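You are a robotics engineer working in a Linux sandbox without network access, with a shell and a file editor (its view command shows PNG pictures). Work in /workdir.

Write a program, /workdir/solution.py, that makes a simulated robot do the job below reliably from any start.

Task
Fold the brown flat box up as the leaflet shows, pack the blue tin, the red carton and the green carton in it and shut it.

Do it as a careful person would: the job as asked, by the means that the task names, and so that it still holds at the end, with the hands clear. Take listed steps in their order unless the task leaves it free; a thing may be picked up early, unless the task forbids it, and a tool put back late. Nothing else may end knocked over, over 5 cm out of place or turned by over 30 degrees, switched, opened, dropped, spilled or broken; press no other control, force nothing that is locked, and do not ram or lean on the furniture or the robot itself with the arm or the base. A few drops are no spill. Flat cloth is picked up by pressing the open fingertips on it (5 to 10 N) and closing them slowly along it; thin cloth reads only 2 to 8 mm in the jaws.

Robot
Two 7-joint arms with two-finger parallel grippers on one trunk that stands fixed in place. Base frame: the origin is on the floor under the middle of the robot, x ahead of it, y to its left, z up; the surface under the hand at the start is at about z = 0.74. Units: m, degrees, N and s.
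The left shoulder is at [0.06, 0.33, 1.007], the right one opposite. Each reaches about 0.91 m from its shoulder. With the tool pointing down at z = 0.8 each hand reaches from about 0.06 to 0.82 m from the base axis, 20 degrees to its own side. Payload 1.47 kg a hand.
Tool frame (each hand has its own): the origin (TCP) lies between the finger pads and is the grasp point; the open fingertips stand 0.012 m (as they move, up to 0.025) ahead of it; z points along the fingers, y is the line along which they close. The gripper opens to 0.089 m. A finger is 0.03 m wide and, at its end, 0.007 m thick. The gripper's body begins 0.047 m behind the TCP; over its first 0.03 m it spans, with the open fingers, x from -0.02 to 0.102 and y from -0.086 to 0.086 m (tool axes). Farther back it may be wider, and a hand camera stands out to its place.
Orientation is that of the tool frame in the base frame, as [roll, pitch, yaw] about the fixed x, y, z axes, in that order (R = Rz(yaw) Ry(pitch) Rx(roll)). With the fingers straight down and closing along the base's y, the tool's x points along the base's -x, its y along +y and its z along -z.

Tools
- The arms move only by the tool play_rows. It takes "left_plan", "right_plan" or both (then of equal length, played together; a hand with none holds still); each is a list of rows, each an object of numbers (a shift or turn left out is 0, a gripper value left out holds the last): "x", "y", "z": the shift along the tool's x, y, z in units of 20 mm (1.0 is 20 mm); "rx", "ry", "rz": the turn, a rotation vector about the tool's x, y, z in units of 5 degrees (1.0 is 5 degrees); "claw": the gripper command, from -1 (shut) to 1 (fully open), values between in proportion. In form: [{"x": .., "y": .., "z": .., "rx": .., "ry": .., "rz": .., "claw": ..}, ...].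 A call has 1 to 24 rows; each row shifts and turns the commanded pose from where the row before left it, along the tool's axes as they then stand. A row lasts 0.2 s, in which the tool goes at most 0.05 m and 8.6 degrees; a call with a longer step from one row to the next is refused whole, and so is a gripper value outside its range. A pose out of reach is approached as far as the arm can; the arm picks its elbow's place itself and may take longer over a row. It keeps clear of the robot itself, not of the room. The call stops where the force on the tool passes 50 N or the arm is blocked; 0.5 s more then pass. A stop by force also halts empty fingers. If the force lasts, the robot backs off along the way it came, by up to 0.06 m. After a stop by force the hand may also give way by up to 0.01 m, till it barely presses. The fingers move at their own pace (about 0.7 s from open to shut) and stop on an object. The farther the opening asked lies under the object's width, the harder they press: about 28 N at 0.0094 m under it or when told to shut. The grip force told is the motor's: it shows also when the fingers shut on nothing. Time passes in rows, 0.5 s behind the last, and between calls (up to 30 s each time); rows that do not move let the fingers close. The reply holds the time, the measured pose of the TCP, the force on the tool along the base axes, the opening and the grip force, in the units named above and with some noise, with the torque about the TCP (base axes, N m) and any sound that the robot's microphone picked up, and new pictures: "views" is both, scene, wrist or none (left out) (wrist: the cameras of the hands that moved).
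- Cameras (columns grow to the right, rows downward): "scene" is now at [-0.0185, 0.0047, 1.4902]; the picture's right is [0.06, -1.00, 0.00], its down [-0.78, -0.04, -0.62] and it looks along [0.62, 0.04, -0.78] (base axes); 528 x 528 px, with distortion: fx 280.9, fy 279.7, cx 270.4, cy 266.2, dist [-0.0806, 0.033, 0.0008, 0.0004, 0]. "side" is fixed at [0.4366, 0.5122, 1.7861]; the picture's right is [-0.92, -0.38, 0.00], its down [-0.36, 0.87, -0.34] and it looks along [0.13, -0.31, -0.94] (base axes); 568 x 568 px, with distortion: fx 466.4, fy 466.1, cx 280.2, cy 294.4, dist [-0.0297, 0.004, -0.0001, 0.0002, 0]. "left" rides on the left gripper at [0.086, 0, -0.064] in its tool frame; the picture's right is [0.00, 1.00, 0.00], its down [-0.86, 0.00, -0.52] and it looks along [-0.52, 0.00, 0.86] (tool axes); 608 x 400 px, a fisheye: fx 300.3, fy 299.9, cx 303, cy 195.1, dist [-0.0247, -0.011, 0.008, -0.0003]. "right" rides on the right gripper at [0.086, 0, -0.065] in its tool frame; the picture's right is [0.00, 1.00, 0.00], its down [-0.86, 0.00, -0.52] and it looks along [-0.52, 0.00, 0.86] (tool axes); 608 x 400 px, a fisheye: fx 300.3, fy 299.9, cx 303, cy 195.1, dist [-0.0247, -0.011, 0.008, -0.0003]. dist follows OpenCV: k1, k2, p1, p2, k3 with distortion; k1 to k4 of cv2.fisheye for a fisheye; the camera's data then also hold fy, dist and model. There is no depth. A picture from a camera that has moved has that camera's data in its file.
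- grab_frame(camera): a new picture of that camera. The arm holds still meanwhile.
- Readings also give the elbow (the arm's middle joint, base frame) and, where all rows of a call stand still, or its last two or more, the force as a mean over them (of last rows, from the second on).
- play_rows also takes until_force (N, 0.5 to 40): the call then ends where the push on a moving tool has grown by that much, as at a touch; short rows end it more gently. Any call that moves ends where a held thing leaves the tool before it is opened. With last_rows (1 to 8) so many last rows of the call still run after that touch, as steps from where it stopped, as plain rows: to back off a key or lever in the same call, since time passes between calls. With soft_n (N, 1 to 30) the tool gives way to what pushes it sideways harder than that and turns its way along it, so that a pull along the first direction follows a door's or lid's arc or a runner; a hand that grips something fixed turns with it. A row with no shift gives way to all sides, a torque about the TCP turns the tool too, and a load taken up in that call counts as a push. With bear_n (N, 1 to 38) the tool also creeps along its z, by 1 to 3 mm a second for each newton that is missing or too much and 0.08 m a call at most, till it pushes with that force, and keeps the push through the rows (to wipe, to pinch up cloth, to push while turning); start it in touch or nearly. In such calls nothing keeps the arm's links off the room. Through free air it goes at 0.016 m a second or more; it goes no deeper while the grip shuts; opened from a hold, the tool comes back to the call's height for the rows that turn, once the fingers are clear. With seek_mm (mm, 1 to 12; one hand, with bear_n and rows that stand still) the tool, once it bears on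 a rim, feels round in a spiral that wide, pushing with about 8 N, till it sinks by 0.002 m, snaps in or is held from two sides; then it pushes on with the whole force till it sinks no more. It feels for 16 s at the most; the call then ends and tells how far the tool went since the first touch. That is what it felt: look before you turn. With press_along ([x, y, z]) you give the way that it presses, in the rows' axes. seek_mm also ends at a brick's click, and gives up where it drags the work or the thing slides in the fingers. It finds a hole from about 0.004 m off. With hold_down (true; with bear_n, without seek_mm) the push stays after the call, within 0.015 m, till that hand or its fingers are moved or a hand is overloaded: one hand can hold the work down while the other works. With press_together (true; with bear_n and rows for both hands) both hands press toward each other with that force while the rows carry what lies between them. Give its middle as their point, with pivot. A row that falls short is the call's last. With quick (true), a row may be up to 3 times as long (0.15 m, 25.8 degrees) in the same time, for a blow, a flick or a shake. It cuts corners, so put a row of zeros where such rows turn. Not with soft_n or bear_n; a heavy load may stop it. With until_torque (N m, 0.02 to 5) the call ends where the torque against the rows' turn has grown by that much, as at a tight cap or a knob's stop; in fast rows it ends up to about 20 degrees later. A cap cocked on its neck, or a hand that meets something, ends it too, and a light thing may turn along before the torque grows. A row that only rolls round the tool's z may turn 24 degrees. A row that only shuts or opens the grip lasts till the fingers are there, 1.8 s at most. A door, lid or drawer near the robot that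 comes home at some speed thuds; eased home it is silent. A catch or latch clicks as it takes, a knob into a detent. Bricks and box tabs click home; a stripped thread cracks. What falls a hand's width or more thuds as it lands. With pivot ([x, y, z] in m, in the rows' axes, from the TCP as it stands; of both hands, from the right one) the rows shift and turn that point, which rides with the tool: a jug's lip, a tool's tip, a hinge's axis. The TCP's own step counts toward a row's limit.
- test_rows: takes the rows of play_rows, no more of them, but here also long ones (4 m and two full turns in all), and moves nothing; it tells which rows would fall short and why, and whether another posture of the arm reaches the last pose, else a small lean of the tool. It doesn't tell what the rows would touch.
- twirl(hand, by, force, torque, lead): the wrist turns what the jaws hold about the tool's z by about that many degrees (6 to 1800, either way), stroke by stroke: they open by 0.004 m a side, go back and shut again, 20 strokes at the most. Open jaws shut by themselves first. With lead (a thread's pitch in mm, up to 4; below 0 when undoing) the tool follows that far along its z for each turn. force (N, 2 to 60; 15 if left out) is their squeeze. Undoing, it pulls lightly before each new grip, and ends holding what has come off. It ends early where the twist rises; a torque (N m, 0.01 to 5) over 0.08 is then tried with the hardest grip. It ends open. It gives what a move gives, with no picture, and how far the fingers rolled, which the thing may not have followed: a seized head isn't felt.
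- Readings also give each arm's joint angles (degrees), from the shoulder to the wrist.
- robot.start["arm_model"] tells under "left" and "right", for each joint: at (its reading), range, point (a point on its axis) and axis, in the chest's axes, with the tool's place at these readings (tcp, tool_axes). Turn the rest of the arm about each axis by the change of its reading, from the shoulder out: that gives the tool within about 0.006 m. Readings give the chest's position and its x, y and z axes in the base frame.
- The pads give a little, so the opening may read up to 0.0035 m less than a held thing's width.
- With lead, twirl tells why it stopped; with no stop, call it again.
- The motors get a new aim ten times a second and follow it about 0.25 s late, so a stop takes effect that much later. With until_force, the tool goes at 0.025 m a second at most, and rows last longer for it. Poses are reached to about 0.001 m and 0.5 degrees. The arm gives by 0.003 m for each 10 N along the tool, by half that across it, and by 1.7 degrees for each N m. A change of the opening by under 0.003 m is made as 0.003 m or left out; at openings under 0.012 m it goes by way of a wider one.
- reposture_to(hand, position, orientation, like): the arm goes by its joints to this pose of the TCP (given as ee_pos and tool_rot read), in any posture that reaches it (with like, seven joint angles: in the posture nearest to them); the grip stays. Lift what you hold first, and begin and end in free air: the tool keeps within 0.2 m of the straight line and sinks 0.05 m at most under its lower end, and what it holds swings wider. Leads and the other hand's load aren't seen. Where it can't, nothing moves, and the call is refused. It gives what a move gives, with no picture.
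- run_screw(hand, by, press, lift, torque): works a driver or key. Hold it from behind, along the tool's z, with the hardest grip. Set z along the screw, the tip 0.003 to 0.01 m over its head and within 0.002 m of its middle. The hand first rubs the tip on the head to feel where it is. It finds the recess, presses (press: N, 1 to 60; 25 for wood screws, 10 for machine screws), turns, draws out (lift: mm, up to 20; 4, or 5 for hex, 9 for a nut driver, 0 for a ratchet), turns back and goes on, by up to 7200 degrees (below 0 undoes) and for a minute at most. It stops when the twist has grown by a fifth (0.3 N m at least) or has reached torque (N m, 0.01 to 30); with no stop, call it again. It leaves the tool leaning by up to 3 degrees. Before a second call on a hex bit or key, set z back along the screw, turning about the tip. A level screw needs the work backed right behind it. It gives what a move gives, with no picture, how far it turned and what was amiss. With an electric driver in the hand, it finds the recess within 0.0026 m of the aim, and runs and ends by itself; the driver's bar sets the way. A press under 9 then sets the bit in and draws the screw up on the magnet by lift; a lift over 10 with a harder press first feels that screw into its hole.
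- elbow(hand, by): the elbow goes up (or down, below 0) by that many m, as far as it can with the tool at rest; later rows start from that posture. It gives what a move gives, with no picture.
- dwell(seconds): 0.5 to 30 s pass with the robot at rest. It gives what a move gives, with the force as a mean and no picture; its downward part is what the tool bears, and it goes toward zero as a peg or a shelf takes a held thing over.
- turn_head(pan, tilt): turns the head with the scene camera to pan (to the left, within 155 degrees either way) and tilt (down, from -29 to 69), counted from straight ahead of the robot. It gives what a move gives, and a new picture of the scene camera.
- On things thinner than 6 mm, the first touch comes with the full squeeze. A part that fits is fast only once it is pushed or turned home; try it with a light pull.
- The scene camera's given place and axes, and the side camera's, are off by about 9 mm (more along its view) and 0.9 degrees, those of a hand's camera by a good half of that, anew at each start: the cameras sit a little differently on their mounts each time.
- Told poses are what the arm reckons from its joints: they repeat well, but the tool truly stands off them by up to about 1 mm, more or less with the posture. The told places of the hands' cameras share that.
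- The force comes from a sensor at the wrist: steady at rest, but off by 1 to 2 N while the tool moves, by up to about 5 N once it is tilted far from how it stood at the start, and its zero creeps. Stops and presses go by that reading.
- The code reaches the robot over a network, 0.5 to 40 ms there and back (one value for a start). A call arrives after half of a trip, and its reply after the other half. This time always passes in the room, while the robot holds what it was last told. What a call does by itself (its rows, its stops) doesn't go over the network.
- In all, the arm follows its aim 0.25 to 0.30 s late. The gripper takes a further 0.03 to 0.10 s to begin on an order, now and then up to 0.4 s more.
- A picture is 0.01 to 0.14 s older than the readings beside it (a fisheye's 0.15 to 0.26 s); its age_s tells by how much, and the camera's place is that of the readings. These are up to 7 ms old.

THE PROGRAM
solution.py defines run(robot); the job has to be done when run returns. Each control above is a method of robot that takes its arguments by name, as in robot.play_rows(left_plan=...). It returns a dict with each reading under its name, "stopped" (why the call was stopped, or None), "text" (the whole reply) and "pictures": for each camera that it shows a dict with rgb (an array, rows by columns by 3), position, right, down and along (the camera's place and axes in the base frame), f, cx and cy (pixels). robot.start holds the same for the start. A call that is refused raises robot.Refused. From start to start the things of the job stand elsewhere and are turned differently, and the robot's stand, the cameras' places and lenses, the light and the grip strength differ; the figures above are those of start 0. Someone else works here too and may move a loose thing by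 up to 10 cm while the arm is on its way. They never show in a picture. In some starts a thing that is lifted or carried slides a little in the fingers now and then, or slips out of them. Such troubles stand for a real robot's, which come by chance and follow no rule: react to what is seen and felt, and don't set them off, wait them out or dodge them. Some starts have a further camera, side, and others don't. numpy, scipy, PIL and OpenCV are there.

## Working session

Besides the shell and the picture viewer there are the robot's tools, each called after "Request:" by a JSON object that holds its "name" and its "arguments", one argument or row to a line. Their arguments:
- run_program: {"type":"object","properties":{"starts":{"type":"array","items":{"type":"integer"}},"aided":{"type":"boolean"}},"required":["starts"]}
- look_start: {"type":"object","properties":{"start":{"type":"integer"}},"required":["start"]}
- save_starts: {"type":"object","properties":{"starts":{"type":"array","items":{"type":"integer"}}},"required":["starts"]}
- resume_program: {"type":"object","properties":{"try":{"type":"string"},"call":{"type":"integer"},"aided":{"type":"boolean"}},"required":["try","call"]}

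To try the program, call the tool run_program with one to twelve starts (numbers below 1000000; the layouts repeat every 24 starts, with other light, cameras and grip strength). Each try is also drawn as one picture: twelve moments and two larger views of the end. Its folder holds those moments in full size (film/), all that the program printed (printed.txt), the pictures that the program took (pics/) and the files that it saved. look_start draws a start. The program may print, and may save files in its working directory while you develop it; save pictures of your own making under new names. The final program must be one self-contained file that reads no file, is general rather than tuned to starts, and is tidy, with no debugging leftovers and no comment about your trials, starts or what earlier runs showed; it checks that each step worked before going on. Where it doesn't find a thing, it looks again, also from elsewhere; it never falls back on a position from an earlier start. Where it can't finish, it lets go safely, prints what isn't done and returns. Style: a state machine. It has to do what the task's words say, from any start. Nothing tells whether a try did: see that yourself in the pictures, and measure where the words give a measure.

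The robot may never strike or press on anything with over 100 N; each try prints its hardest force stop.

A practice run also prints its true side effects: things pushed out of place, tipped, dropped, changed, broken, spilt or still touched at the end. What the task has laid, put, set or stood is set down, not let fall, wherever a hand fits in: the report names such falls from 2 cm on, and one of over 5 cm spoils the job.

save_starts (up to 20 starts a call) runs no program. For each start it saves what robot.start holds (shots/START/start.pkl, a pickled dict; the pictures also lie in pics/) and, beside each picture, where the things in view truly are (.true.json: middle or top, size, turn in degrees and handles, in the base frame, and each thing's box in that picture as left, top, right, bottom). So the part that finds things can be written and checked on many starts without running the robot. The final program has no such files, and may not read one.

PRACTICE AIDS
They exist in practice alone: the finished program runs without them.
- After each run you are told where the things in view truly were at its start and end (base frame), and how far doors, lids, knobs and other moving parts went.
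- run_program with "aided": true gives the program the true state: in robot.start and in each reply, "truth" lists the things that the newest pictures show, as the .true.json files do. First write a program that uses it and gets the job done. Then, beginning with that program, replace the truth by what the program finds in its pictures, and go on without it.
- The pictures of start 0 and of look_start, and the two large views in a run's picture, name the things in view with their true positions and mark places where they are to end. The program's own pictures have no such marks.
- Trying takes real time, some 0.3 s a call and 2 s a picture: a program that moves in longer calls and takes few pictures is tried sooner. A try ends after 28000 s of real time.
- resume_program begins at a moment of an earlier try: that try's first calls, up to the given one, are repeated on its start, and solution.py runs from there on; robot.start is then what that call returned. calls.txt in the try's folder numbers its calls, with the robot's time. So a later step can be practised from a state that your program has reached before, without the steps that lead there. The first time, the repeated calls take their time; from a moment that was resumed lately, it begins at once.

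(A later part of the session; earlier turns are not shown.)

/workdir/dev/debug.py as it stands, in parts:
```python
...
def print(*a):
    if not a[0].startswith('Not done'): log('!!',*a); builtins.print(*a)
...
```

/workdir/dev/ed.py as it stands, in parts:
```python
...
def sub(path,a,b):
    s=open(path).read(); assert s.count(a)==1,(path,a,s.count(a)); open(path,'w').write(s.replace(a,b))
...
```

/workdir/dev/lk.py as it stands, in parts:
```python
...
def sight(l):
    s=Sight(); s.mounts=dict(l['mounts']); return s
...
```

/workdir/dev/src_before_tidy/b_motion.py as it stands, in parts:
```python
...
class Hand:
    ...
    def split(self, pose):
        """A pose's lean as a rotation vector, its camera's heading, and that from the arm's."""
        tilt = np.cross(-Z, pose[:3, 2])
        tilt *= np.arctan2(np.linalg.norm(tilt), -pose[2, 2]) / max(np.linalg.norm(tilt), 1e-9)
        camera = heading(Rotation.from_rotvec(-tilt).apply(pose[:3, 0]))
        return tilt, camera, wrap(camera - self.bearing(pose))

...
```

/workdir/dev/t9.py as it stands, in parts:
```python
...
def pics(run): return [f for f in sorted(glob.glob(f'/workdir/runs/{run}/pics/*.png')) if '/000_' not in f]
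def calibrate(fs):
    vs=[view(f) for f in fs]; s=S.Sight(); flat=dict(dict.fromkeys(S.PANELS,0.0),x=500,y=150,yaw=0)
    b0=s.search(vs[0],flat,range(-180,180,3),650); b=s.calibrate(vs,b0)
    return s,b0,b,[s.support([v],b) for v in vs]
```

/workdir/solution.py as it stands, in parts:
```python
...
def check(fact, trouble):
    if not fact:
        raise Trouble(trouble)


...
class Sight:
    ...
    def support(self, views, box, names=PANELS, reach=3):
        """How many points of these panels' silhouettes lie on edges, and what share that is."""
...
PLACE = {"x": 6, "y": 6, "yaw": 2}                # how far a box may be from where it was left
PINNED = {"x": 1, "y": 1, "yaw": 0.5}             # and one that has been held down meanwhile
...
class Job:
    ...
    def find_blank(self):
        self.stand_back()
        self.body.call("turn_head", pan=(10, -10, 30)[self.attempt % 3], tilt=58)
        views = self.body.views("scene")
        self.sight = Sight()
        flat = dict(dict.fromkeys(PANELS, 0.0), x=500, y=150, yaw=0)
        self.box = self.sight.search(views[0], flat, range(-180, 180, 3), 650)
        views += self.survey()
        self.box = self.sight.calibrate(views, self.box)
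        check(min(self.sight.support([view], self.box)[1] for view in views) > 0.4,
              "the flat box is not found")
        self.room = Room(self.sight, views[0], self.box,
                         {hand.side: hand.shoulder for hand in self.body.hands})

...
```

```bash
cd /workdir && sed -n 900,1473p solution.py
```

```text
        self.hold(holder, *(FROM_AFAR if s == NEAR else FROM_THE_FRONT))
        self.look(hand, (s * 160, -30, 65), 180, {**PLACE, name: 1})
        camera = self.spared(hand, self.spared(hand, 180, (s * 150, s * along, 0)),
                             (s * 85, s * (along + aside), 0))
        at = self.across(90 - 90 * s, HINGE_X, along, pointing(camera))

        def over(a):
            return at(38 * cos(a) + 1.5 * sin(a), 1.5 + 38 * sin(a) - 1.5 * cos(a), aside)

        if self.box[name] < 18:
            self.pry(hand, at, WALL, 16, 55)
        self.push_up(hand, at, WALL)
        hand.move([at(1.5, 36, aside)] + [over(a) for a in (100, 110, 120, 130, 139)], step=15)
        self.body.wait(6)
        pushing = hand.force
        hand.move([over(a) for a in (120, 105, 90)] + [at(24, 38, aside)])
        check(np.linalg.norm(pushing - hand.force) > 1.5, f"the {name} was not felt")
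        self.box[name] = 78

    def slide(self, needs):
        """Takes the box by its near side and slides it to where there is the room that it needs."""
        hand, site = self.right, self.room.site(self.box, needs)
        leftmost = max(self.box, site, key=lambda box: box["y"])
        self.go(self.left, standing(leftmost) @ place((60, 220, 130), pointing(30)))
        leaning = shift(-20 * cos(self.box["near side"]), 0, 0)
        grip = place((-HINGE_X, -15, 20), pointing(90))
        self.go(hand, standing(self.box) @ leaning @ grip, opening=45)
        hand.grip(0)
        check(1 < hand.opening < 6, "the near side is not between the fingers")
        self.box["x"], self.box["y"], _ = (standing(self.box) @ leaning)[:3, 3]
        hand.move([standing({name: self.box[name] + part * (site[name] - self.box[name])
                             for name in site}) @ grip for part in (0.25, 0.5, 0.75, 1)], 15, 4)
        self.box.update(site)
        hand.grip(40)

    def fold_ear(self, s, e):
        name = f"{SIDE[s]} {END[e]} ear"
        if e == BACK:
            hand = self.left
            most, camera, lean = (168, 90, 15) if s == FAR else (160, 0, 38)
            self.hold(self.right, *FROM_THE_FRONT)
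        else:
            hand, most, camera, lean = self.right, 145, -90, 15
            if not self.left.pressing:
                self.look(hand, (0, -150, 130), camera, PLACE | SIDES)
                self.hold(self.left, *FROM_BEHIND)
        camera = self.spared(hand, camera, (s * 104, e * 150, 0))
        attitude = turn(Y, 5 * s) @ pointing(camera, lean, 90 * e)

        def at(a, back=0):
            along, normal = np.array([[-s * sin(a), e * cos(a), 0], [s * cos(a), e * sin(a), 0]])
            point = (s * 104, e * EAR_Y, 20) + 38 * along + (1.5 + back) * normal
            spot = foremost(attitude, -normal) * np.array([1, 1.7, 1]) - 5 * Z
            return self.at(point, attitude, spot)

        self.go(hand, at(0, 18), opening=0)
        free = hand.weigh()
        hand.move([at(0), at(20)], step=15)
        check(np.linalg.norm(hand.weigh() - free) > 0.4, f"the {name} is not felt")
        hand.move([at(a) for a in (*range(30, most - 9, 15), most - 7, most)])
        self.body.wait(5)
        hand.move([at(a) for a in (135, 120, 105, 90, 70)])
        self.box.update({name: 93 if e == BACK else 81, f"{SIDE[s]} side": 74})

    def raise_front(self):
        """Pries gently, and again if need be: a harder push would buckle the wall at its top."""
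        hand = self.right
        self.hold(self.left, *FROM_BEHIND)
        at = self.across(-90, HINGE_Y, 0, pointing(self.spared(hand, -90, (0, INNER_END, 0))))
        if self.box["front wall"] < 11:
            lifted = any(self.pry(hand, at, 102, 8.5, 50) for _ in range(4))
            check(lifted, "the edge slips off the finger")
        self.push_up(hand, at, 102)
        hand.move([at(40, 82), at(95, 90)], step=15)
        self.box["front wall"] = 40
        self.look(hand, (0, -170, 150), -45, {**PINNED, **SIDES, "front wall": 15}, 50)
        self.need("front wall", 25, 60)

    def bend_inner_wall(self):
        """Breaks the crease of the inner wall, which the rolling alone wouldn't bend."""
        hand, rest = self.right, self.box["front wall"]
        self.hold(self.left, *FROM_BEHIND)

        def at(front, bend, back=0):
            inner = min(0.87 * bend, 100)
            folds = {"front wall": front, "wall top": bend - inner, "inner wall": inner}
            return (standing(self.box) @ folding("inner wall", folds)
                    @ place((-30, -156 - back, CARD / 2), aligned(X, Y)))

        begun = self.box["inner wall"] + self.box["wall top"]
        if begun < 50:
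            self.go(hand, at(rest, begun, 40), opening=50)
            hand.move([at(rest, begun)], step=15)
            hand.grip(0)
            check(1 < hand.opening < 6, "the inner wall is not between the fingers")
            hand.move([at(rest * (1 - bend / 118), bend)
                       for bend in np.linspace(begun, 120, 13)[1:]])
            self.body.wait(5)
            hand.move([at(0.8 * (120 - bend), bend) for bend in range(112, 63, -8)])
            hand.grip(30)
            hand.move([at(44, 64, 45)], step=15)
            self.box.update({"front wall": 38, "inner wall": 66})

    def roll_over(self):
        """Takes the front wall and its inner wall between the fingers and closes them up."""
        hand = self.right
        self.hold(self.left, *FROM_BEHIND)

        def jaws(outer, inner):
            span = np.subtract(inner, outer)
            opening = np.linalg.norm(span)
            spot = (0, opening / 2, tip_ahead(opening))
            return self.at((55, *outer), pointing(0, heading(span), -90), spot), opening

        def ease(goal, opening=None):
            coax(hand.move, [goal], step=5, spin=5, openings=[opening])

        self.go(hand, jaws((-148, 33), (-104, 109))[0], opening=88)
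        hand.move([jaws((-125, 20), (-81, 96))[0]], step=10)
        hand.move([jaws((-82, 27), (-38, 103))[0]], step=6)
        path, openings = zip(*[jaws((-82, 27), inner)
                               for inner in np.linspace((-38, 103), (-49, 78), 8)[1:]])
        with suppress(LostHold):
            hand.move(path, step=2, spin=3, openings=openings)
        for tips in (((-82, 22), (-50, 58)), ((-82, 20), (-54, 40)),
                     ((-82.5, 20), (-60, 28)), ((-83, 19), (-67, 20))):
            goal, opening = jaws(*tips)
            ease(shift(0, 0, -4) @ goal)
            ease(hand.aim, opening)
        self.box.update({"front wall": 90, "wall top": 55, "inner wall": 122})
        coax(self.left.release)
        for tips, opening in ((((-83, 17), (-70, 17)), 18), (((-83, 8), (-73, 8)), 13)):
            ease(jaws(*tips)[0])
            ease(hand.aim, 0)
            thickness = hand.opening
            ease(hand.aim, opening)
        check(7 < thickness < 13, "the front wall is not doubled between the fingers")
        self.latch(ease)

    def latch(self, ease):
        """One hand presses the rolled wall down while the other eases its tabs into their slots."""
        ridge = pointing(90, 25, 90)
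        clicks = self.body.clicks
        coax(self.go, self.left, self.at((-55, -76, 66), ridge))
        coax(self.left.move, [self.at((-55, -76, 56), ridge)], step=5)
        coax(self.left.press, 28)
        for opening in (14, 12, 16, 14):
            if self.body.clicks < clicks + 2:
                ease(self.right.aim, 0)
                ease(self.right.aim, opening)
        check(self.body.clicks >= clicks + 2, "the tabs have not clicked home")
        ease(self.right.aim, 30)
        self.left.release()
        self.box.update({"wall top": 81, "inner wall": 98, "near side": 89, "far side": 89,
                         "near front ear": 90, "far front ear": 90})

    def hold_tray(self):
        if not self.right.pressing:
            self.look(self.left, (0, 230, self.top() + 60), 90)
            self.hold(self.right, *IN_THE_TRAY)

    def on_lid(self, back, lid, point, attitude, spot=(0, 0, TIP)):
        """A pose at a point of the flat lid, with the back wall and the lid at some angles."""
        folds = {"back wall": back, "lid": lid}
        return standing(self.box) @ folding("lid", folds) @ place(point, attitude, spot)

    def steer_lid(self, most, rest):
        """Takes the flap by its free edge, and by it brings the back wall, the lid and the flap
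        to some angles for a while. Lets go at the angles to which they spring back."""
        hand, names = self.left, ("back wall", "lid", "flap")

        def at(back, lid, flap, off=0):
            along = Y * cos(flap) + Z * sin(flap)
            point = (30, FLAP_Y, CARD / 2) + (16 + off) * along
            return self.on_lid(back, lid, point, aligned(X, -along))

        begun = [self.box[name] for name in names]
        self.hold_tray()
        self.go(hand, at(*begun, 45), opening=70)
        hand.move([at(*begun)], step=15)
        hand.grip(0)
        hand.move([at(*folds) for folds in np.linspace(begun, most, 21)[1:]])
        check(1 < hand.opening < 6, "the flap is not between the fingers")
        self.body.wait(5)
        hand.move([at(*folds) for folds in np.linspace(most, rest, 11)[1:]])
        hand.grip(30)
        hand.move([at(*rest, 60)], step=15)
        self.box.update(zip(names, rest))

    def see_lid(self):
        doubts = {**PINNED, "back wall": 3, "lid": 12}
        self.look(self.left, (-40, 200, self.top() + 60), 160, doubts, 60)

    def raise_back(self):
        """Gets the lid's end off the table, then lifts the back wall upright by it."""
        hand, length = self.left, FLAP_END - LID_Y
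        at = self.across(90, LID_Y, 0, pointing(90))
        self.hold_tray()
        if self.box["back wall"] + self.box["lid"] < 15:
            self.pry(hand, at, length, 7, 55)
        if self.box["back wall"] + self.box["lid"] < 30:
            self.push_up(hand, at, length)
            hand.move([at(70, 150), at(170, 160)], step=25)
            self.box["lid"] = 32
            self.see_lid()
            self.need("lid", 24, 60)
        self.steer_lid((95, 17, 0), (40, 28, 0))
        self.see_lid()
        self.need("lid", 3, 40)

    def bend_wing(self, s):
        hand, name = self.left, f"{SIDE[s]} wing"
        rest, lid, begun = self.box["back wall"], self.box["lid"], max(self.box[name], 0)

        def at(a, off=0):
            late = np.clip((a - 70) / 55, 0, 1)
            tilt, wing = 6 + 29 * late, s * X * cos(a) + Z * sin(a)
            point = (s * WING_X, LID_Y + 122 - 8 * late + off, CARD / 2) + (27 + 5 * late) * wing
            back = np.interp(a, (begun, begun + 60), (rest, max(rest, 72 - lid)))
            return self.on_lid(back, lid, point, aligned(
                s * (wing * cos(tilt) - Y * sin(tilt)), -Y * cos(tilt) - wing * sin(tilt)))

        if begun < 55:
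            self.hold_tray()
            self.go(hand, at(begun, 50), opening=60)
            hand.move([at(begun)], step=15)
            hand.grip(0)
            hand.move([at(a) for a in np.r_[np.arange(begun + 7, 71, 7), 75:131:5]])
            check(1 < hand.opening < 6, f"the {name} is not between the fingers")
            self.body.wait(2)
            hand.move([at(a) for a in range(123, 70, -7)])
            hand.grip(30)
            hand.move([at(74, 60)], step=15)
            self.box[name] = 72

    def bend_flap(self):
        """The lid sinks while the flap is folded, so that the hand stays upright."""
        if self.box["flap"] < 60:
            self.steer_lid((1, 9, 125), (4, 21, 72))

    def flatten_wing(self, s):
        """Presses a wing down on the lid, so that it springs back no farther than upright."""
        hand, name, attitude = self.left, f"{SIDE[s]} wing", pointing(90)

        def at(a, raised, radius, out=0):
            folds = {panel: raised * self.box[panel] for panel in ("back wall", "lid")}
            x = WING_X + out + radius * cos(a) + 1.5 * sin(a)
            z = 1.5 + radius * sin(a) - 1.5 * cos(a)
            point = carry(folding("lid", folds), (s * x, LID_Y + 85, z))
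            return self.at(point, attitude, foremost(attitude, -s * X))

        self.hold_tray()
        self.go(hand, at(70, 1, 20, 20), opening=0)
        free = hand.force
        hand.move([at(90, 1, 22), at(105, 0.7, 26), at(120, 0.3, 29), at(135, 0, 31),
                   at(148, 0, 31, -2), at(160, 0, 31, -3)], step=8)
        self.body.wait(5)
        pushing = hand.force
        hand.move([at(135, 0, 31), at(110, 0, 31), at(90, 0.5, 31), at(78, 0.5, 31, 8)], step=15)
        check(np.linalg.norm(pushing - free) > 1.8, f"the {name} is not felt")
        self.box.update({name: 88, "back wall": 3, "lid": 5})

    def raise_lid(self):
        """Stands the lid up again, which the folding of the wings has laid back."""
        self.steer_lid((56, 14, 72), (11, 15, 70))
        self.see_lid()
        check(self.box["back wall"] + self.box["lid"] > 11, "the lid lies on the table")

    def see_closely(self, name):
        """True if one of the goods lies flat near its last place, now under the right hand."""
        hand, found = self.right, self.room.goods[name]
        for _ in range(3):
            if found:
                middle, yaw = found
                hand.travel(place((*middle, TABLE + 135), lengthwise(yaw)), 135, OPEN)
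                if hand.feel(shift(0, 0, -45) @ hand.aim, 5, step=5):
                    return False
                found = self.sight.find_goods(self.body.views("right")[0], name, middle, 180)
                self.room.goods[name] = found or (middle, yaw)
                if found and np.linalg.norm(found[0] - middle) < 25:
                    return True
        return False

    def see_from_above(self, name):
        """Finds one of the goods however it lies: near its last place, else anywhere."""
        hand, found = self.right, self.room.goods[name]
        for _ in range(4):
            if found:
                middle = found[0]
                above = place((*middle, TABLE + 290), pointing(70, 22, -110), CAMERA)
                hand.travel(above, 200, OPEN)
                view, = self.body.views("right")
                found = self.sight.find_goods(view, name, middle, 200, flat=False)
                self.room.goods[name] = found
                if found and np.linalg.norm(found[0] - middle) < 40:
                    return
            else:
                hand.travel(place((330, -345, TABLE + 300), pointing(-60)), 200)
                views = self.body.views("scene", "right")
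                for flat, view in product((True, False), views):
                    found = found or self.sight.find_goods(view, name, (450, -50), 400, flat)
        raise Trouble(f"the {name} is not found")

    def outline(self, name):
        """Points along the two long sides of one of the goods."""
        (middle, yaw), (length, width, _) = self.room.goods[name], GOODS[name][0]
        points = np.array(list(product(np.linspace(-length, length, 7), (-width, width), [0]))) / 2
        return carry(shift(*middle, TABLE) @ turn(Z, yaw), points)

    def abreast(self, pose, things=()):
        """Where the walls and some of the goods cross the line of the jaws, from their middle."""
        rim = folded(self.box, RIM_PANEL, RIM)
        points = np.vstack([rim[rim[:, 2] > TABLE + 30], *map(self.outline, things)])
        x, y, _ = carry(np.linalg.inv(pose), points).T
        return y[abs(x) < 30]

    def shove(self, name, flat):
        """Moves one of the goods away from what it leans on or lies too close to.

        A finger pushes it from behind where there is room for one, else drags it by its top.
        """
        hand, (middle, yaw) = self.right, self.room.goods[name]
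        self.look(hand, (0, 0, 160), 0, PLACE | LID)
        above = place((*middle, TABLE + 135), lengthwise(yaw))
        walls = np.r_[self.abreast(above), -90, 90]
        first, last = walls[walls < 0].max(), walls[walls >= 0].min()
        others = [other for other in GOODS if other != name and self.room.goods[other]]
        cuts = np.sort(np.clip(np.r_[self.abreast(above, others), first, last], first, last))
        way = cuts[np.argmax(np.diff(cuts)):][:2].mean()
        way = np.copysign(max(abs(way) + 2, 0 if flat else 35), way)
        behind = -np.copysign(GOODS[name][0][1] / 2 + 14, way)

        def lower(aside, depth=123):
            hand.travel(above @ shift(0, aside, 0), 135, opening=0)
            return hand.feel(above @ shift(0, aside, depth), 2, step=5)

        check(lower(0), f"the {name} is not felt")
        if first + 10 < behind < last - 10:
            if not lower(behind, above[2, 3] - hand.pose[2, 3] + 10):
                hand.feel(hand.aim @ shift(0, way + np.copysign(7, way), 0), 5, step=5)
                return
            lower(0)
        path = [hand.aim] * 3 + [hand.aim @ shift(0, way, 0)]
        self.body.play({hand: hand.rows(path, 2)}, bear_n=5)
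        hand.aim = hand.pose

    def take(self, name, offset, room, flat):
        """True if the right hand gets hold of one of the goods, that far off its middle."""
        hand, found = self.right, self.room.goods[name]
        length, width, _ = GOODS[name][0]

        def at(z, lying=found):
            spot = (offset * length, 0, tip_ahead(width))
            return place((*lying[0], TABLE + z), lengthwise(lying[1]), spot)

        if (abs(self.abreast(at(0))) < width / 2 + 5).any():
            return False
        hand.travel(at(72 if flat else 115), 0, width + room + (0 if flat else 12))
        hand.feel(at(-4), 2)
        if flat and hand.height > 11:
            return False
        hand.move([at(hand.height + BITE)], step=10)
        if flat and (offset, room) == GRASPS[0]:
            seen = self.sight.find_goods(self.body.views("right")[0], name, found[0], 120)
            if not seen or np.linalg.norm(seen[0] - found[0]) > 6:
                return False
        hand.grip(width - 10)
        if abs(hand.opening - width) > 4:
            hand.grip(width + room)
            return False
        home = at(8, self.room.homes[name] or found)
        self.carried = name, hand.aim if flat and not offset else home
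        return True

    def pick(self, name):
        """Takes one of the goods by its middle. If it lies badly, it is first laid where it was."""
        for grasps in (GRASPS[:2], GRASPS, GRASPS, GRASPS[:2]):
            for offset, room in grasps:
                flat = self.see_closely(name)
                if not flat:
                    self.see_from_above(name)
                    flat = self.see_closely(name)
                if self.take(name, offset, room, flat):
                    if flat and not offset:
                        return
                    self.put_back()
                    break
            else:
                self.shove(name, flat)
        raise Trouble(f"the fingers get no hold of the {name}")

    def set_down(self, pose, slack, height=CARRYING):
        """Lowers what the right hand carries till it stands, at most some way over a pose."""
        hand = self.right
        hand.travel(shift(0, 0, height - 30) @ pose, height)
        check(hand.holds, "what was carried has slipped out")
        hand.feel(shift(0, 0, -8) @ pose, 2, step=5)
        check(hand.pose[2, 3] < pose[2, 3] + slack, "something is in the way")
        hand.grip(hand.opening + 6)
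        self.room.goods[self.carried[0]] = hand.pose[:2, 3], heading(hand.pose[:, 0])
        self.carried = None
        hand.move([shift(0, 0, height - 10) @ pose], step=25)

    def put_back(self):
        self.set_down(self.carried[1], np.inf, CARRYING + 55)

    def watch_tray(self):
        """The left hand makes sure, from over the lid, that the tray is still where it was."""
        box = self.box
        self.look(self.left, (30, 225, self.top() + 55), 45, PLACE | LID, OPEN)
        self.box = box

    def packed(self, name):
        """True if one of the goods lies in the tray, clear of where the wings and the flap go."""
        x, y, _ = carry(np.linalg.inv(standing(self.box)), self.outline(name)).T
        return abs(x).max() < 93 and -65 < y.min() and y.max() < 79

    def pack(self, *names):
        """Sees to it that these goods lie in their places in the tray."""
        for name in names:
            if name not in self.laid:
                (_, width, _), spot = GOODS[name]
                self.pick(name)
                self.watch_tray()
                goal = self.at((*spot, CARD + BITE), pointing(0), (0, 0, tip_ahead(width)))
                self.set_down(goal, 19)
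                self.laid.add(name)
        view = self.look(self.right, (0, 0, 160), 0, PLACE | LID)
        for name in names:
            found = self.sight.find_goods(view, name, standing(self.box)[:2, 3], 150)
            self.room.goods[name] = found or self.room.goods[name]
            if not (found and self.packed(name)):
                self.laid.discard(name)
        check(self.laid == set(names), "not everything lies in its place")

    def hold_ridge(self):
        """Sets a slanting fingertip on the front wall's outer edge, which it finds by touch."""
        hand, attitude = self.right, pointing(-90, 35, -90)
        hand.travel(self.at((0, RIDGE_Y - 8, 82), attitude), 125, opening=0)
        self.watch_tray()
        for _ in range(3):
            hand.move([self.at((0, RIDGE_Y - 1, RIDGE_Z + 8), attitude)], step=15)
            touched = hand.feel(self.at((0, RIDGE_Y - 1, RIDGE_Z - 9), attitude), 3)
            check(touched, "no wall under the finger")
            _, y, z = carry(np.linalg.inv(standing(self.box)) @ hand.pose, (0, 0, TIP))
            off = y - RIDGE_Y - (z - RIDGE_Z) * cos(35) / sin(35)
            self.box["x"], self.box["y"], _ = carry(standing(self.box), off * Y)
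            if abs(off) < 1.5:
                break
        hand.move([shift(0, 0, -4) @ hand.aim])

    def shut(self):
        """The left hand pushes the lid over. The right one holds the tray and guides the flap."""
        left, right = self.body.hands

        def behind(y, z, lean=38):
            return self.at((0, y, z), pointing(90, lean, 90), (-FINGER, 0, TIP))

        def closing(a):
            """The finger slides away from the hinge, so that its drag holds the back wall up."""
            along, normal = Z * cos(a) - Y * sin(a), Y * cos(a) + Z * sin(a)
            point = (0, HINGE_Y, WALL + 1.5) + np.interp(a, (10, 40, 72), (8, 30, 105)) * along
            attitude = pointing(90, 25, 90)
            return self.at(point - 1.5 * normal, attitude, foremost(attitude, -normal))

        self.hold_ridge()
        self.go(left, behind(315, 36), opening=0)
        left.move([behind(*point) for point in ((250, 36), (235, 70), (205, 105), (175, 130))], 20)
        left.move([behind(143, 85), behind(120, 52), behind(108, 50), behind(98, 54, 32),
                   closing(10)], 10)
        self.body.wait(5)
        left.move([closing(a) for a in range(15, 41, 5)])
        for a in (48, 56, 65):
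            check(not left.feel(closing(a), 12, step=5), "the lid's wings don't go in")
        fingertip = carry(right.aim, (0, 0, TIP))
        right.move([turn(level(self.box["yaw"]), -27, fingertip) @ right.aim], spin=3)
        for a in (69, 73, 77, 80):
            check(not left.feel(closing(a), 12, step=5), "the flap doesn't go in")
        right.move([shift(8 * Z - 6 * level(self.box["yaw"] + 90)) @ right.aim,
                    self.at((0, -125, 85), pointing(-90, 8, -90))], step=10)
        left.move([closing(a) for a in (85, 90, 93)], step=4)
        self.body.wait(8)
        left.move([shift(0, 0, 20) @ left.aim], step=5)
        self.box.update({"back wall": 88, "lid": 89, "flap": 90})
        right.travel(self.at((-40, -220, 130), pointing(-60)), 115)
        self.look(left, (-60, 40, 150), 160, {**PLACE, "back wall": 3, "lid": 8})
        check(self.box["back wall"] + self.box["lid"] > 170, "the lid stands open")

    # .... after trouble

    def let_go(self):
        """Puts back what is carried, lets go of the card and draws both hands out."""
        for hand in self.body.hands:
            hand.aim = hand.pose
        for _ in range(3):
            with suppress(Trouble):
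                if self.carried and self.right.holds:
                    self.put_back()
        if self.carried:
            self.room.goods[self.carried[0]], self.carried = (self.right.pose[:2, 3], 0), None
        for hand in sorted(self.body.hands, key=lambda hand: hand.pressing):
            with suppress(Trouble):
                if 1 < hand.opening < 55:
                    hand.grip(60)
            with suppress(Trouble):
                hand.move([hand.aim @ shift(0, 0, -np.clip(170 - hand.height, 0, 60))], step=15)
                hand.move([shift(0, 0, max(170 - hand.height, 0)) @ hand.aim], step=25)

    def find_again(self, panels):
        """Looks anew for the box and the folds of some panels, from afar and from close by."""
        self.stand_back()
        self.box = self.sight.search(self.body.views("scene")[0], self.box,
                                     self.box["yaw"] + np.arange(-39, 40, 3), 150)
        views = self.survey()
        self.stand_back()
        self.box = self.sight.locate(views, self.box, dict(ROUGH, **dict.fromkeys(panels, 40)))
        check(self.sight.support(views, self.box)[1] > 0.3, "the box is not found")


# ------------------------------------------------------- the state machine

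# Each state of the work: what it is for, its step with its arguments, and the panels it turns.
STEPS = [
    ("find the flat box", Job.find_blank, [], []),
    ("fold the near side", Job.fold_side, [NEAR], ["near side"]),
    ("slide the blank into free room", Job.slide, [FOLDING], ["near side"]),
    ("fold the far side", Job.fold_side, [FAR], ["far side"]),
    ("fold the far back ear", Job.fold_ear, [FAR, BACK], ["far side"]),
    ("fold the near back ear", Job.fold_ear, [NEAR, BACK], ["near side"]),
    ("fold the far front ear", Job.fold_ear, [FAR, FRONT], ["far side"]),
    ("fold the near front ear", Job.fold_ear, [NEAR, FRONT], ["near side"]),
    ("raise the front wall", Job.raise_front, [], ["front wall"]),
    ("bend the inner wall", Job.bend_inner_wall, [], ["front wall", "inner wall"]),
    ("roll the front wall over", Job.roll_over, [], ["front wall", "inner wall"]),
    ("slide the tray", Job.slide, [LIDDING], []),
    ("raise the back wall", Job.raise_back, [], ["back wall", "lid"]),
    ("bend the near wing", Job.bend_wing, [NEAR], ["back wall", "lid", "near wing"]),
    ("bend the far wing", Job.bend_wing, [FAR], ["back wall", "lid", "far wing"]),
    ("fold the flap", Job.bend_flap, [], ["back wall", "lid", "flap"]),
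    ("fold the far wing", Job.flatten_wing, [FAR], ["back wall", "lid", "far wing"]),
    ("fold the near wing", Job.flatten_wing, [NEAR], ["back wall", "lid", "near wing"]),
    ("raise the lid", Job.raise_lid, [], ["back wall", "lid"]),
    ("pack the blue tin", Job.pack, ["blue tin"], ["back wall", "lid"]),
    ("pack the red carton", Job.pack, ["blue tin", "red carton"], ["back wall", "lid"]),
    ("pack the green carton", Job.pack, list(GOODS), ["back wall", "lid"]),
    ("shut the lid", Job.shut, [], ["back wall", "lid"]),
]
TRIES = 4


def run(robot):
    job, step, state = Job(robot), 0, "work"
    while state != "end":
        name, action, arguments, panels = STEPS[step]
        try:
            if state == "work":
                action(job, *arguments)
                step, job.attempt = step + 1, 0
                state = "work" if step < len(STEPS) else "end"
            elif state == "let go":
                job.let_go()
                state = "look again" if job.room else "work"
            elif state == "look again":
                job.find_again(panels)
                state = "work"
        except Trouble as trouble:
            print(f"Trouble in '{name}': {trouble}")
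            job.attempt += 1
            state = "let go" if job.attempt < TRIES else "end"
    job.let_go()
    with suppress(Trouble):
        job.stand_back()
    for name, *_ in STEPS[step:]:
        print(f"Not done: {name}")
```

```bash
cd /workdir && cat B && cat dev/ed.py && cat dev/t9.py && ls shots/100 shots/100/*
```

```text
#!/usr/bin/env python3
"""./B final | ./B [until=N] [tries=N] [from=RUN:STEP] [x=extra.py]"""
import sys,glob,pickle,zlib,base64,os,subprocess
os.chdir('/workdir'); s=''.join(open(f).read() for f in sorted(glob.glob('src/?_*.py')))
o=dict(a.split('=') for a in sys.argv[1:] if '=' in a)
if 'final' not in sys.argv:
    s+=open('dev/debug.py').read()+f"UNTIL={o.get('until',99)}\nTRIES={o.get('tries','TRIES')}\n"
    if 'from' in o:
        r,i=o['from'].split(':'); st=pickle.loads(zlib.decompress(open(f'runs/{r}/states.pkl','rb').read()))[int(i)]
        s+=f"RESUME={base64.b64encode(zlib.compress(pickle.dumps(st)))!r}\n"; print('resume',r,'call',st['n'])
    if 'x' in o: s+=open(o['x']).read()
open('solution.py','w').write(s); subprocess.run('python3 -c "import solution"; date',shell=True)
F='/workdir/src/f_job.py'; M='/workdir/src/b_motion.py'; G='/workdir/src/g_run.py'; V='/workdir/src/d_sight.py'; S='/workdir/src/e_site.py'; A='/workdir/src/a_base.py'; C='/workdir/src/c_box.py'
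def sub(path,a,b):
    s=open(path).read(); assert s.count(a)==1,(path,a,s.count(a)); open(path,'w').write(s.replace(a,b))
def cut(path,a,b,new):
    s=open(path).read(); i=s.index(a); j=s.index(b,i); open(path,'w').write(s[:i]+new+s[j:])
import sys,glob,json,numpy as np
sys.path.insert(0,'/workdir/dev'); sys.path.insert(0,'/workdir')
from PIL import Image
import importlib
S=importlib.import_module(sys.argv[1] if len(sys.argv)>1 and sys.argv[1] in('final_v1','solution') else 'solution')
def view(f):
    j=json.load(open(f[:-4]+'.json')); j['rgb']=np.array(Image.open(f).convert('RGB')); j.setdefault('f',j.get('fx'))
    return S.View(f[:-4].split('_')[-1],j)
def pics(run): return [f for f in sorted(glob.glob(f'/workdir/runs/{run}/pics/*.png')) if '/000_' not in f]
def calibrate(fs):
    vs=[view(f) for f in fs]; s=S.Sight(); flat=dict(dict.fromkeys(S.PANELS,0.0),x=500,y=150,yaw=0)
    b0=s.search(vs[0],flat,range(-180,180,3),650); b=s.calibrate(vs,b0)
    return s,b0,b,[s.support([v],b) for v in vs]
shots/100/start.pkl

shots/100:
pics
start.pkl

shots/100/pics:
000_left.json
000_left.png
000_left.true.json
000_right.json
000_right.png
000_right.true.json
000_scene.json
000_scene.png
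000_scene.true.json
000_side.json
000_side.png
000_side.true.json
```

```bash
cd /workdir && cat > dev/t20.py <<'E'
import numpy as np,glob
from PIL import Image
rows=[]
def st(f):
    a=np.array(Image.open(f).convert('RGB')).astype(float)
    return np.median(a.mean(2)),(a.max(2)>=250).mean(),np.log(a[...,0].mean()/a[...,2].mean())
for s in range(100,140):
    rows.append((s,*[st(f'shots/{s}/pics/000_{c}.png') for c in('left','right','scene')]))
for d in sorted(glob.glob('runs/053_start*')):
    rows.append((int(d.split('start')[1]),*[st(f'{d}/pics/000_{c}.png') for c in('left','right','scene')]))
for r in rows: print(r[0],' | '.join('%3.0f sat%.2f rb%+.2f'%x for x in r[1:]))
E
python3 dev/t20.py
```

```text
100 142 sat0.00 rb+0.12 | 151 sat0.00 rb+0.15 | 125 sat0.04 rb+0.15
101 165 sat0.00 rb+0.20 | 153 sat0.00 rb+0.18 | 121 sat0.03 rb+0.20
102 133 sat0.00 rb+0.14 | 135 sat0.01 rb+0.19 | 105 sat0.02 rb+0.02
103 166 sat0.03 rb+0.20 | 180 sat0.22 rb+0.13 |  92 sat0.00 rb+0.18
104 165 sat0.03 rb+0.17 | 137 sat0.01 rb+0.14 |  90 sat0.00 rb+0.15
105 153 sat0.00 rb+0.28 | 147 sat0.01 rb+0.25 | 119 sat0.04 rb+0.20
106 168 sat0.00 rb+0.18 | 150 sat0.00 rb+0.23 | 123 sat0.01 rb+0.08
107 168 sat0.03 rb+0.23 | 154 sat0.06 rb+0.19 |  88 sat0.00 rb+0.22
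108 113 sat0.00 rb+0.12 | 125 sat0.02 rb+0.25 | 106 sat0.02 rb+0.06
109 181 sat0.04 rb+0.16 | 155 sat0.07 rb+0.13 |  86 sat0.02 rb+0.10
110 152 sat0.00 rb+0.17 | 136 sat0.01 rb+0.33 |  88 sat0.01 rb+0.16
111 155 sat0.00 rb+0.25 | 116 sat0.00 rb+0.34 | 113 sat0.05 rb+0.19
112 162 sat0.01 rb+0.24 | 154 sat0.05 rb+0.15 |  93 sat0.01 rb+0.11
113 186 sat0.05 rb+0.07 | 166 sat0.03 rb+0.10 | 102 sat0.05 rb+0.04
114 173 sat0.00 rb-0.01 | 149 sat0.00 rb+0.20 |  88 sat0.00 rb+0.17
115 181 sat0.17 rb+0.24 | 125 sat0.00 rb+0.23 | 115 sat0.00 rb+0.16
116 162 sat0.00 rb+0.20 | 159 sat0.09 rb+0.09 |  84 sat0.00 rb+0.09
117 194 sat0.02 rb+0.13 | 186 sat0.17 rb+0.12 | 101 sat0.07 rb+0.12
118 160 sat0.00 rb+0.14 | 134 sat0.00 rb+0.12 |  93 sat0.00 rb+0.07
119 170 sat0.04 rb+0.15 | 159 sat0.06 rb+0.16 | 102 sat0.00 rb+0.13
120 123 sat0.00 rb+0.19 | 130 sat0.01 rb+0.13 | 100 sat0.00 rb+0.07
121 207 sat0.34 rb+0.15 | 161 sat0.18 rb+0.19 |  93 sat0.00 rb+0.16
122 151 sat0.13 rb+0.31 | 134 sat0.04 rb+0.32 | 117 sat0.07 rb+0.22
123 116 sat0.00 rb+0.30 | 154 sat0.06 rb+0.26 | 100 sat0.00 rb+0.22
124 188 sat0.16 rb+0.21 | 151 sat0.02 rb+0.16 | 111 sat0.06 rb+0.19
125 217 sat0.31 rb+0.08 | 178 sat0.23 rb+0.12 | 108 sat0.01 rb+0.13
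126 177 sat0.16 rb+0.26 | 155 sat0.00 rb+0.25 |  96 sat0.02 rb+0.30
127 156 sat0.03 rb+0.17 | 163 sat0.06 rb+0.17 | 114 sat0.07 rb+0.23
128 171 sat0.00 rb+0.16 | 149 sat0.03 rb+0.20 |  95 sat0.03 rb+0.15
129 176 sat0.06 rb+0.11 | 157 sat0.07 rb+0.10 |  99 sat0.00 rb+0.04
130 146 sat0.00 rb+0.18 | 157 sat0.01 rb+0.18 |  97 sat0.01 rb+0.13
131 185 sat0.03 rb+0.12 | 152 sat0.03 rb+0.16 |  93 sat0.08 rb+0.17
132 130 sat0.00 rb+0.35 | 124 sat0.00 rb+0.27 |  97 sat0.00 rb+0.12
133 137 sat0.00 rb+0.20 | 138 sat0.00 rb+0.09 | 106 sat0.04 rb+0.04
134 139 sat0.00 rb+0.15 | 124 sat0.00 rb+0.21 |  92 sat0.00 rb+0.12
135 140 sat0.00 rb+0.25 | 134 sat0.00 rb+0.24 | 110 sat0.02 rb+0.17
136 168 sat0.05 rb+0.26 | 154 sat0.03 rb+0.17 | 117 sat0.03 rb+0.18
137 154 sat0.00 rb+0.07 | 141 sat0.00 rb+0.22 |  96 sat0.00 rb+0.07
138 145 sat0.00 rb+0.03 | 148 sat0.10 rb+0.17 | 102 sat0.01 rb+0.02
139 163 sat0.00 rb+0.15 | 105 sat0.00 rb+0.21 | 107 sat0.01 rb+0.13
24 111 sat0.00 rb+0.14 | 146 sat0.06 rb+0.13 | 137 sat0.13 rb+0.03
26 121 sat0.00 rb+0.28 | 120 sat0.00 rb+0.28 |  99 sat0.01 rb+0.13
28 161 sat0.01 rb+0.19 | 132 sat0.00 rb+0.21 |  93 sat0.00 rb+0.11
30 133 sat0.00 rb+0.14 | 131 sat0.00 rb+0.07 |  93 sat0.00 rb+0.04
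33 194 sat0.15 rb+0.14 | 172 sat0.15 rb+0.14 | 121 sat0.07 rb+0.13
36 103 sat0.00 rb+0.15 | 127 sat0.11 rb+0.27 | 101 sat0.01 rb+0.09
42 226 sat0.39 rb+0.16 | 169 sat0.04 rb+0.14 | 111 sat0.08 rb+0.14
43 178 sat0.05 rb+0.19 | 154 sat0.08 rb+0.08 |  91 sat0.01 rb+0.16
44 178 sat0.01 rb+0.18 | 159 sat0.05 rb+0.13 | 116 sat0.08 rb+0.08
45 168 sat0.00 rb+0.22 | 140 sat0.14 rb+0.30 | 100 sat0.00 rb+0.12
46 137 sat0.00 rb+0.23 | 131 sat0.00 rb+0.29 |  86 sat0.01 rb+0.16
47 165 sat0.00 rb+0.12 | 149 sat0.01 rb+0.11 | 113 sat0.05 rb+0.04
```

```bash
cd /workdir/dev && PYTHONPATH=. python3 - <<'E'
from ed import *
sub(F,'''        check(min(self.sight.support([view], self.box)[1] for view in views) > 0.4,
              "the flat box is not found")
''','''        shares = [self.sight.support([view], self.box)[1] for view in views]
        check(np.median(shares) > 0.45 and min(shares) > 0.25, "the flat box is not found")
''')
sub(F,'''160, {**PLACE, "back wall": 3, "lid": 8})''','''160, {**PINNED, "back wall": 3, "lid": 8})''')
E
cd /workdir && ./B final && diff solution.py dev/final_v1.py; cat > dev/t21.py <<'E'
import sys; sys.argv=sys.argv[:1]
from t9 import *
for d in sorted(glob.glob('/workdir/runs/053_start*')):
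    r=d.split('/')[-1]; fs=pics(r)
    sc=[i for i,f in enumerate(fs) if f.endswith('scene.png')]
    # the first scene picture that is followed by four hand pictures
    i=[i for i in sc if all(not f.endswith('scene.png') for f in fs[i+1:i+5])][0]
    s,b0,b,sup=calibrate(fs[i:i+5]); sh=[x[1] for x in sup]
    print(r,np.round(sh,2),np.median(sh)>0.45 and min(sh)>0.25)
E
cd dev && python3 t21.py
```

```text
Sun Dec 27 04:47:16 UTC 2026
891,892c891,892
<         shares = [self.sight.support([view], self.box)[1] for view in views]
<         check(np.median(shares) > 0.45 and min(shares) > 0.25, "the flat box is not found")
---
>         check(min(self.sight.support([view], self.box)[1] for view in views) > 0.4,
>               "the flat box is not found")
1385c1385
<         self.look(left, (-60, 40, 150), 160, {**PINNED, "back wall": 3, "lid": 8})
---
>         self.look(left, (-60, 40, 150), 160, {**PLACE, "back wall": 3, "lid": 8})
053_start24 [0.78 0.72 0.75 0.69 0.75] True
053_start26 [0.84 0.72 0.6  0.73 0.64] True
053_start28 [0.86 0.78 0.77 0.75 0.74] True
053_start30 [0.91 0.71 0.79 0.77 0.75] True
053_start33 [0.84 0.77 0.82 0.82 0.78] True
053_start36 [0.9  0.76 0.82 0.74 0.8 ] True
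053_start42 [0.89 0.31 0.72 0.79 0.77] True
053_start43 [0.92 0.75 0.72 0.82 0.8 ] True
053_start44 [0.86 0.76 0.73 0.79 0.81] True
053_start45 [0.88 0.82 0.83 0.78 0.78] True
053_start46 [0.87 0.81 0.79 0.76 0.76] True
053_start47 [0.87 0.76 0.7  0.78 0.77] True
```

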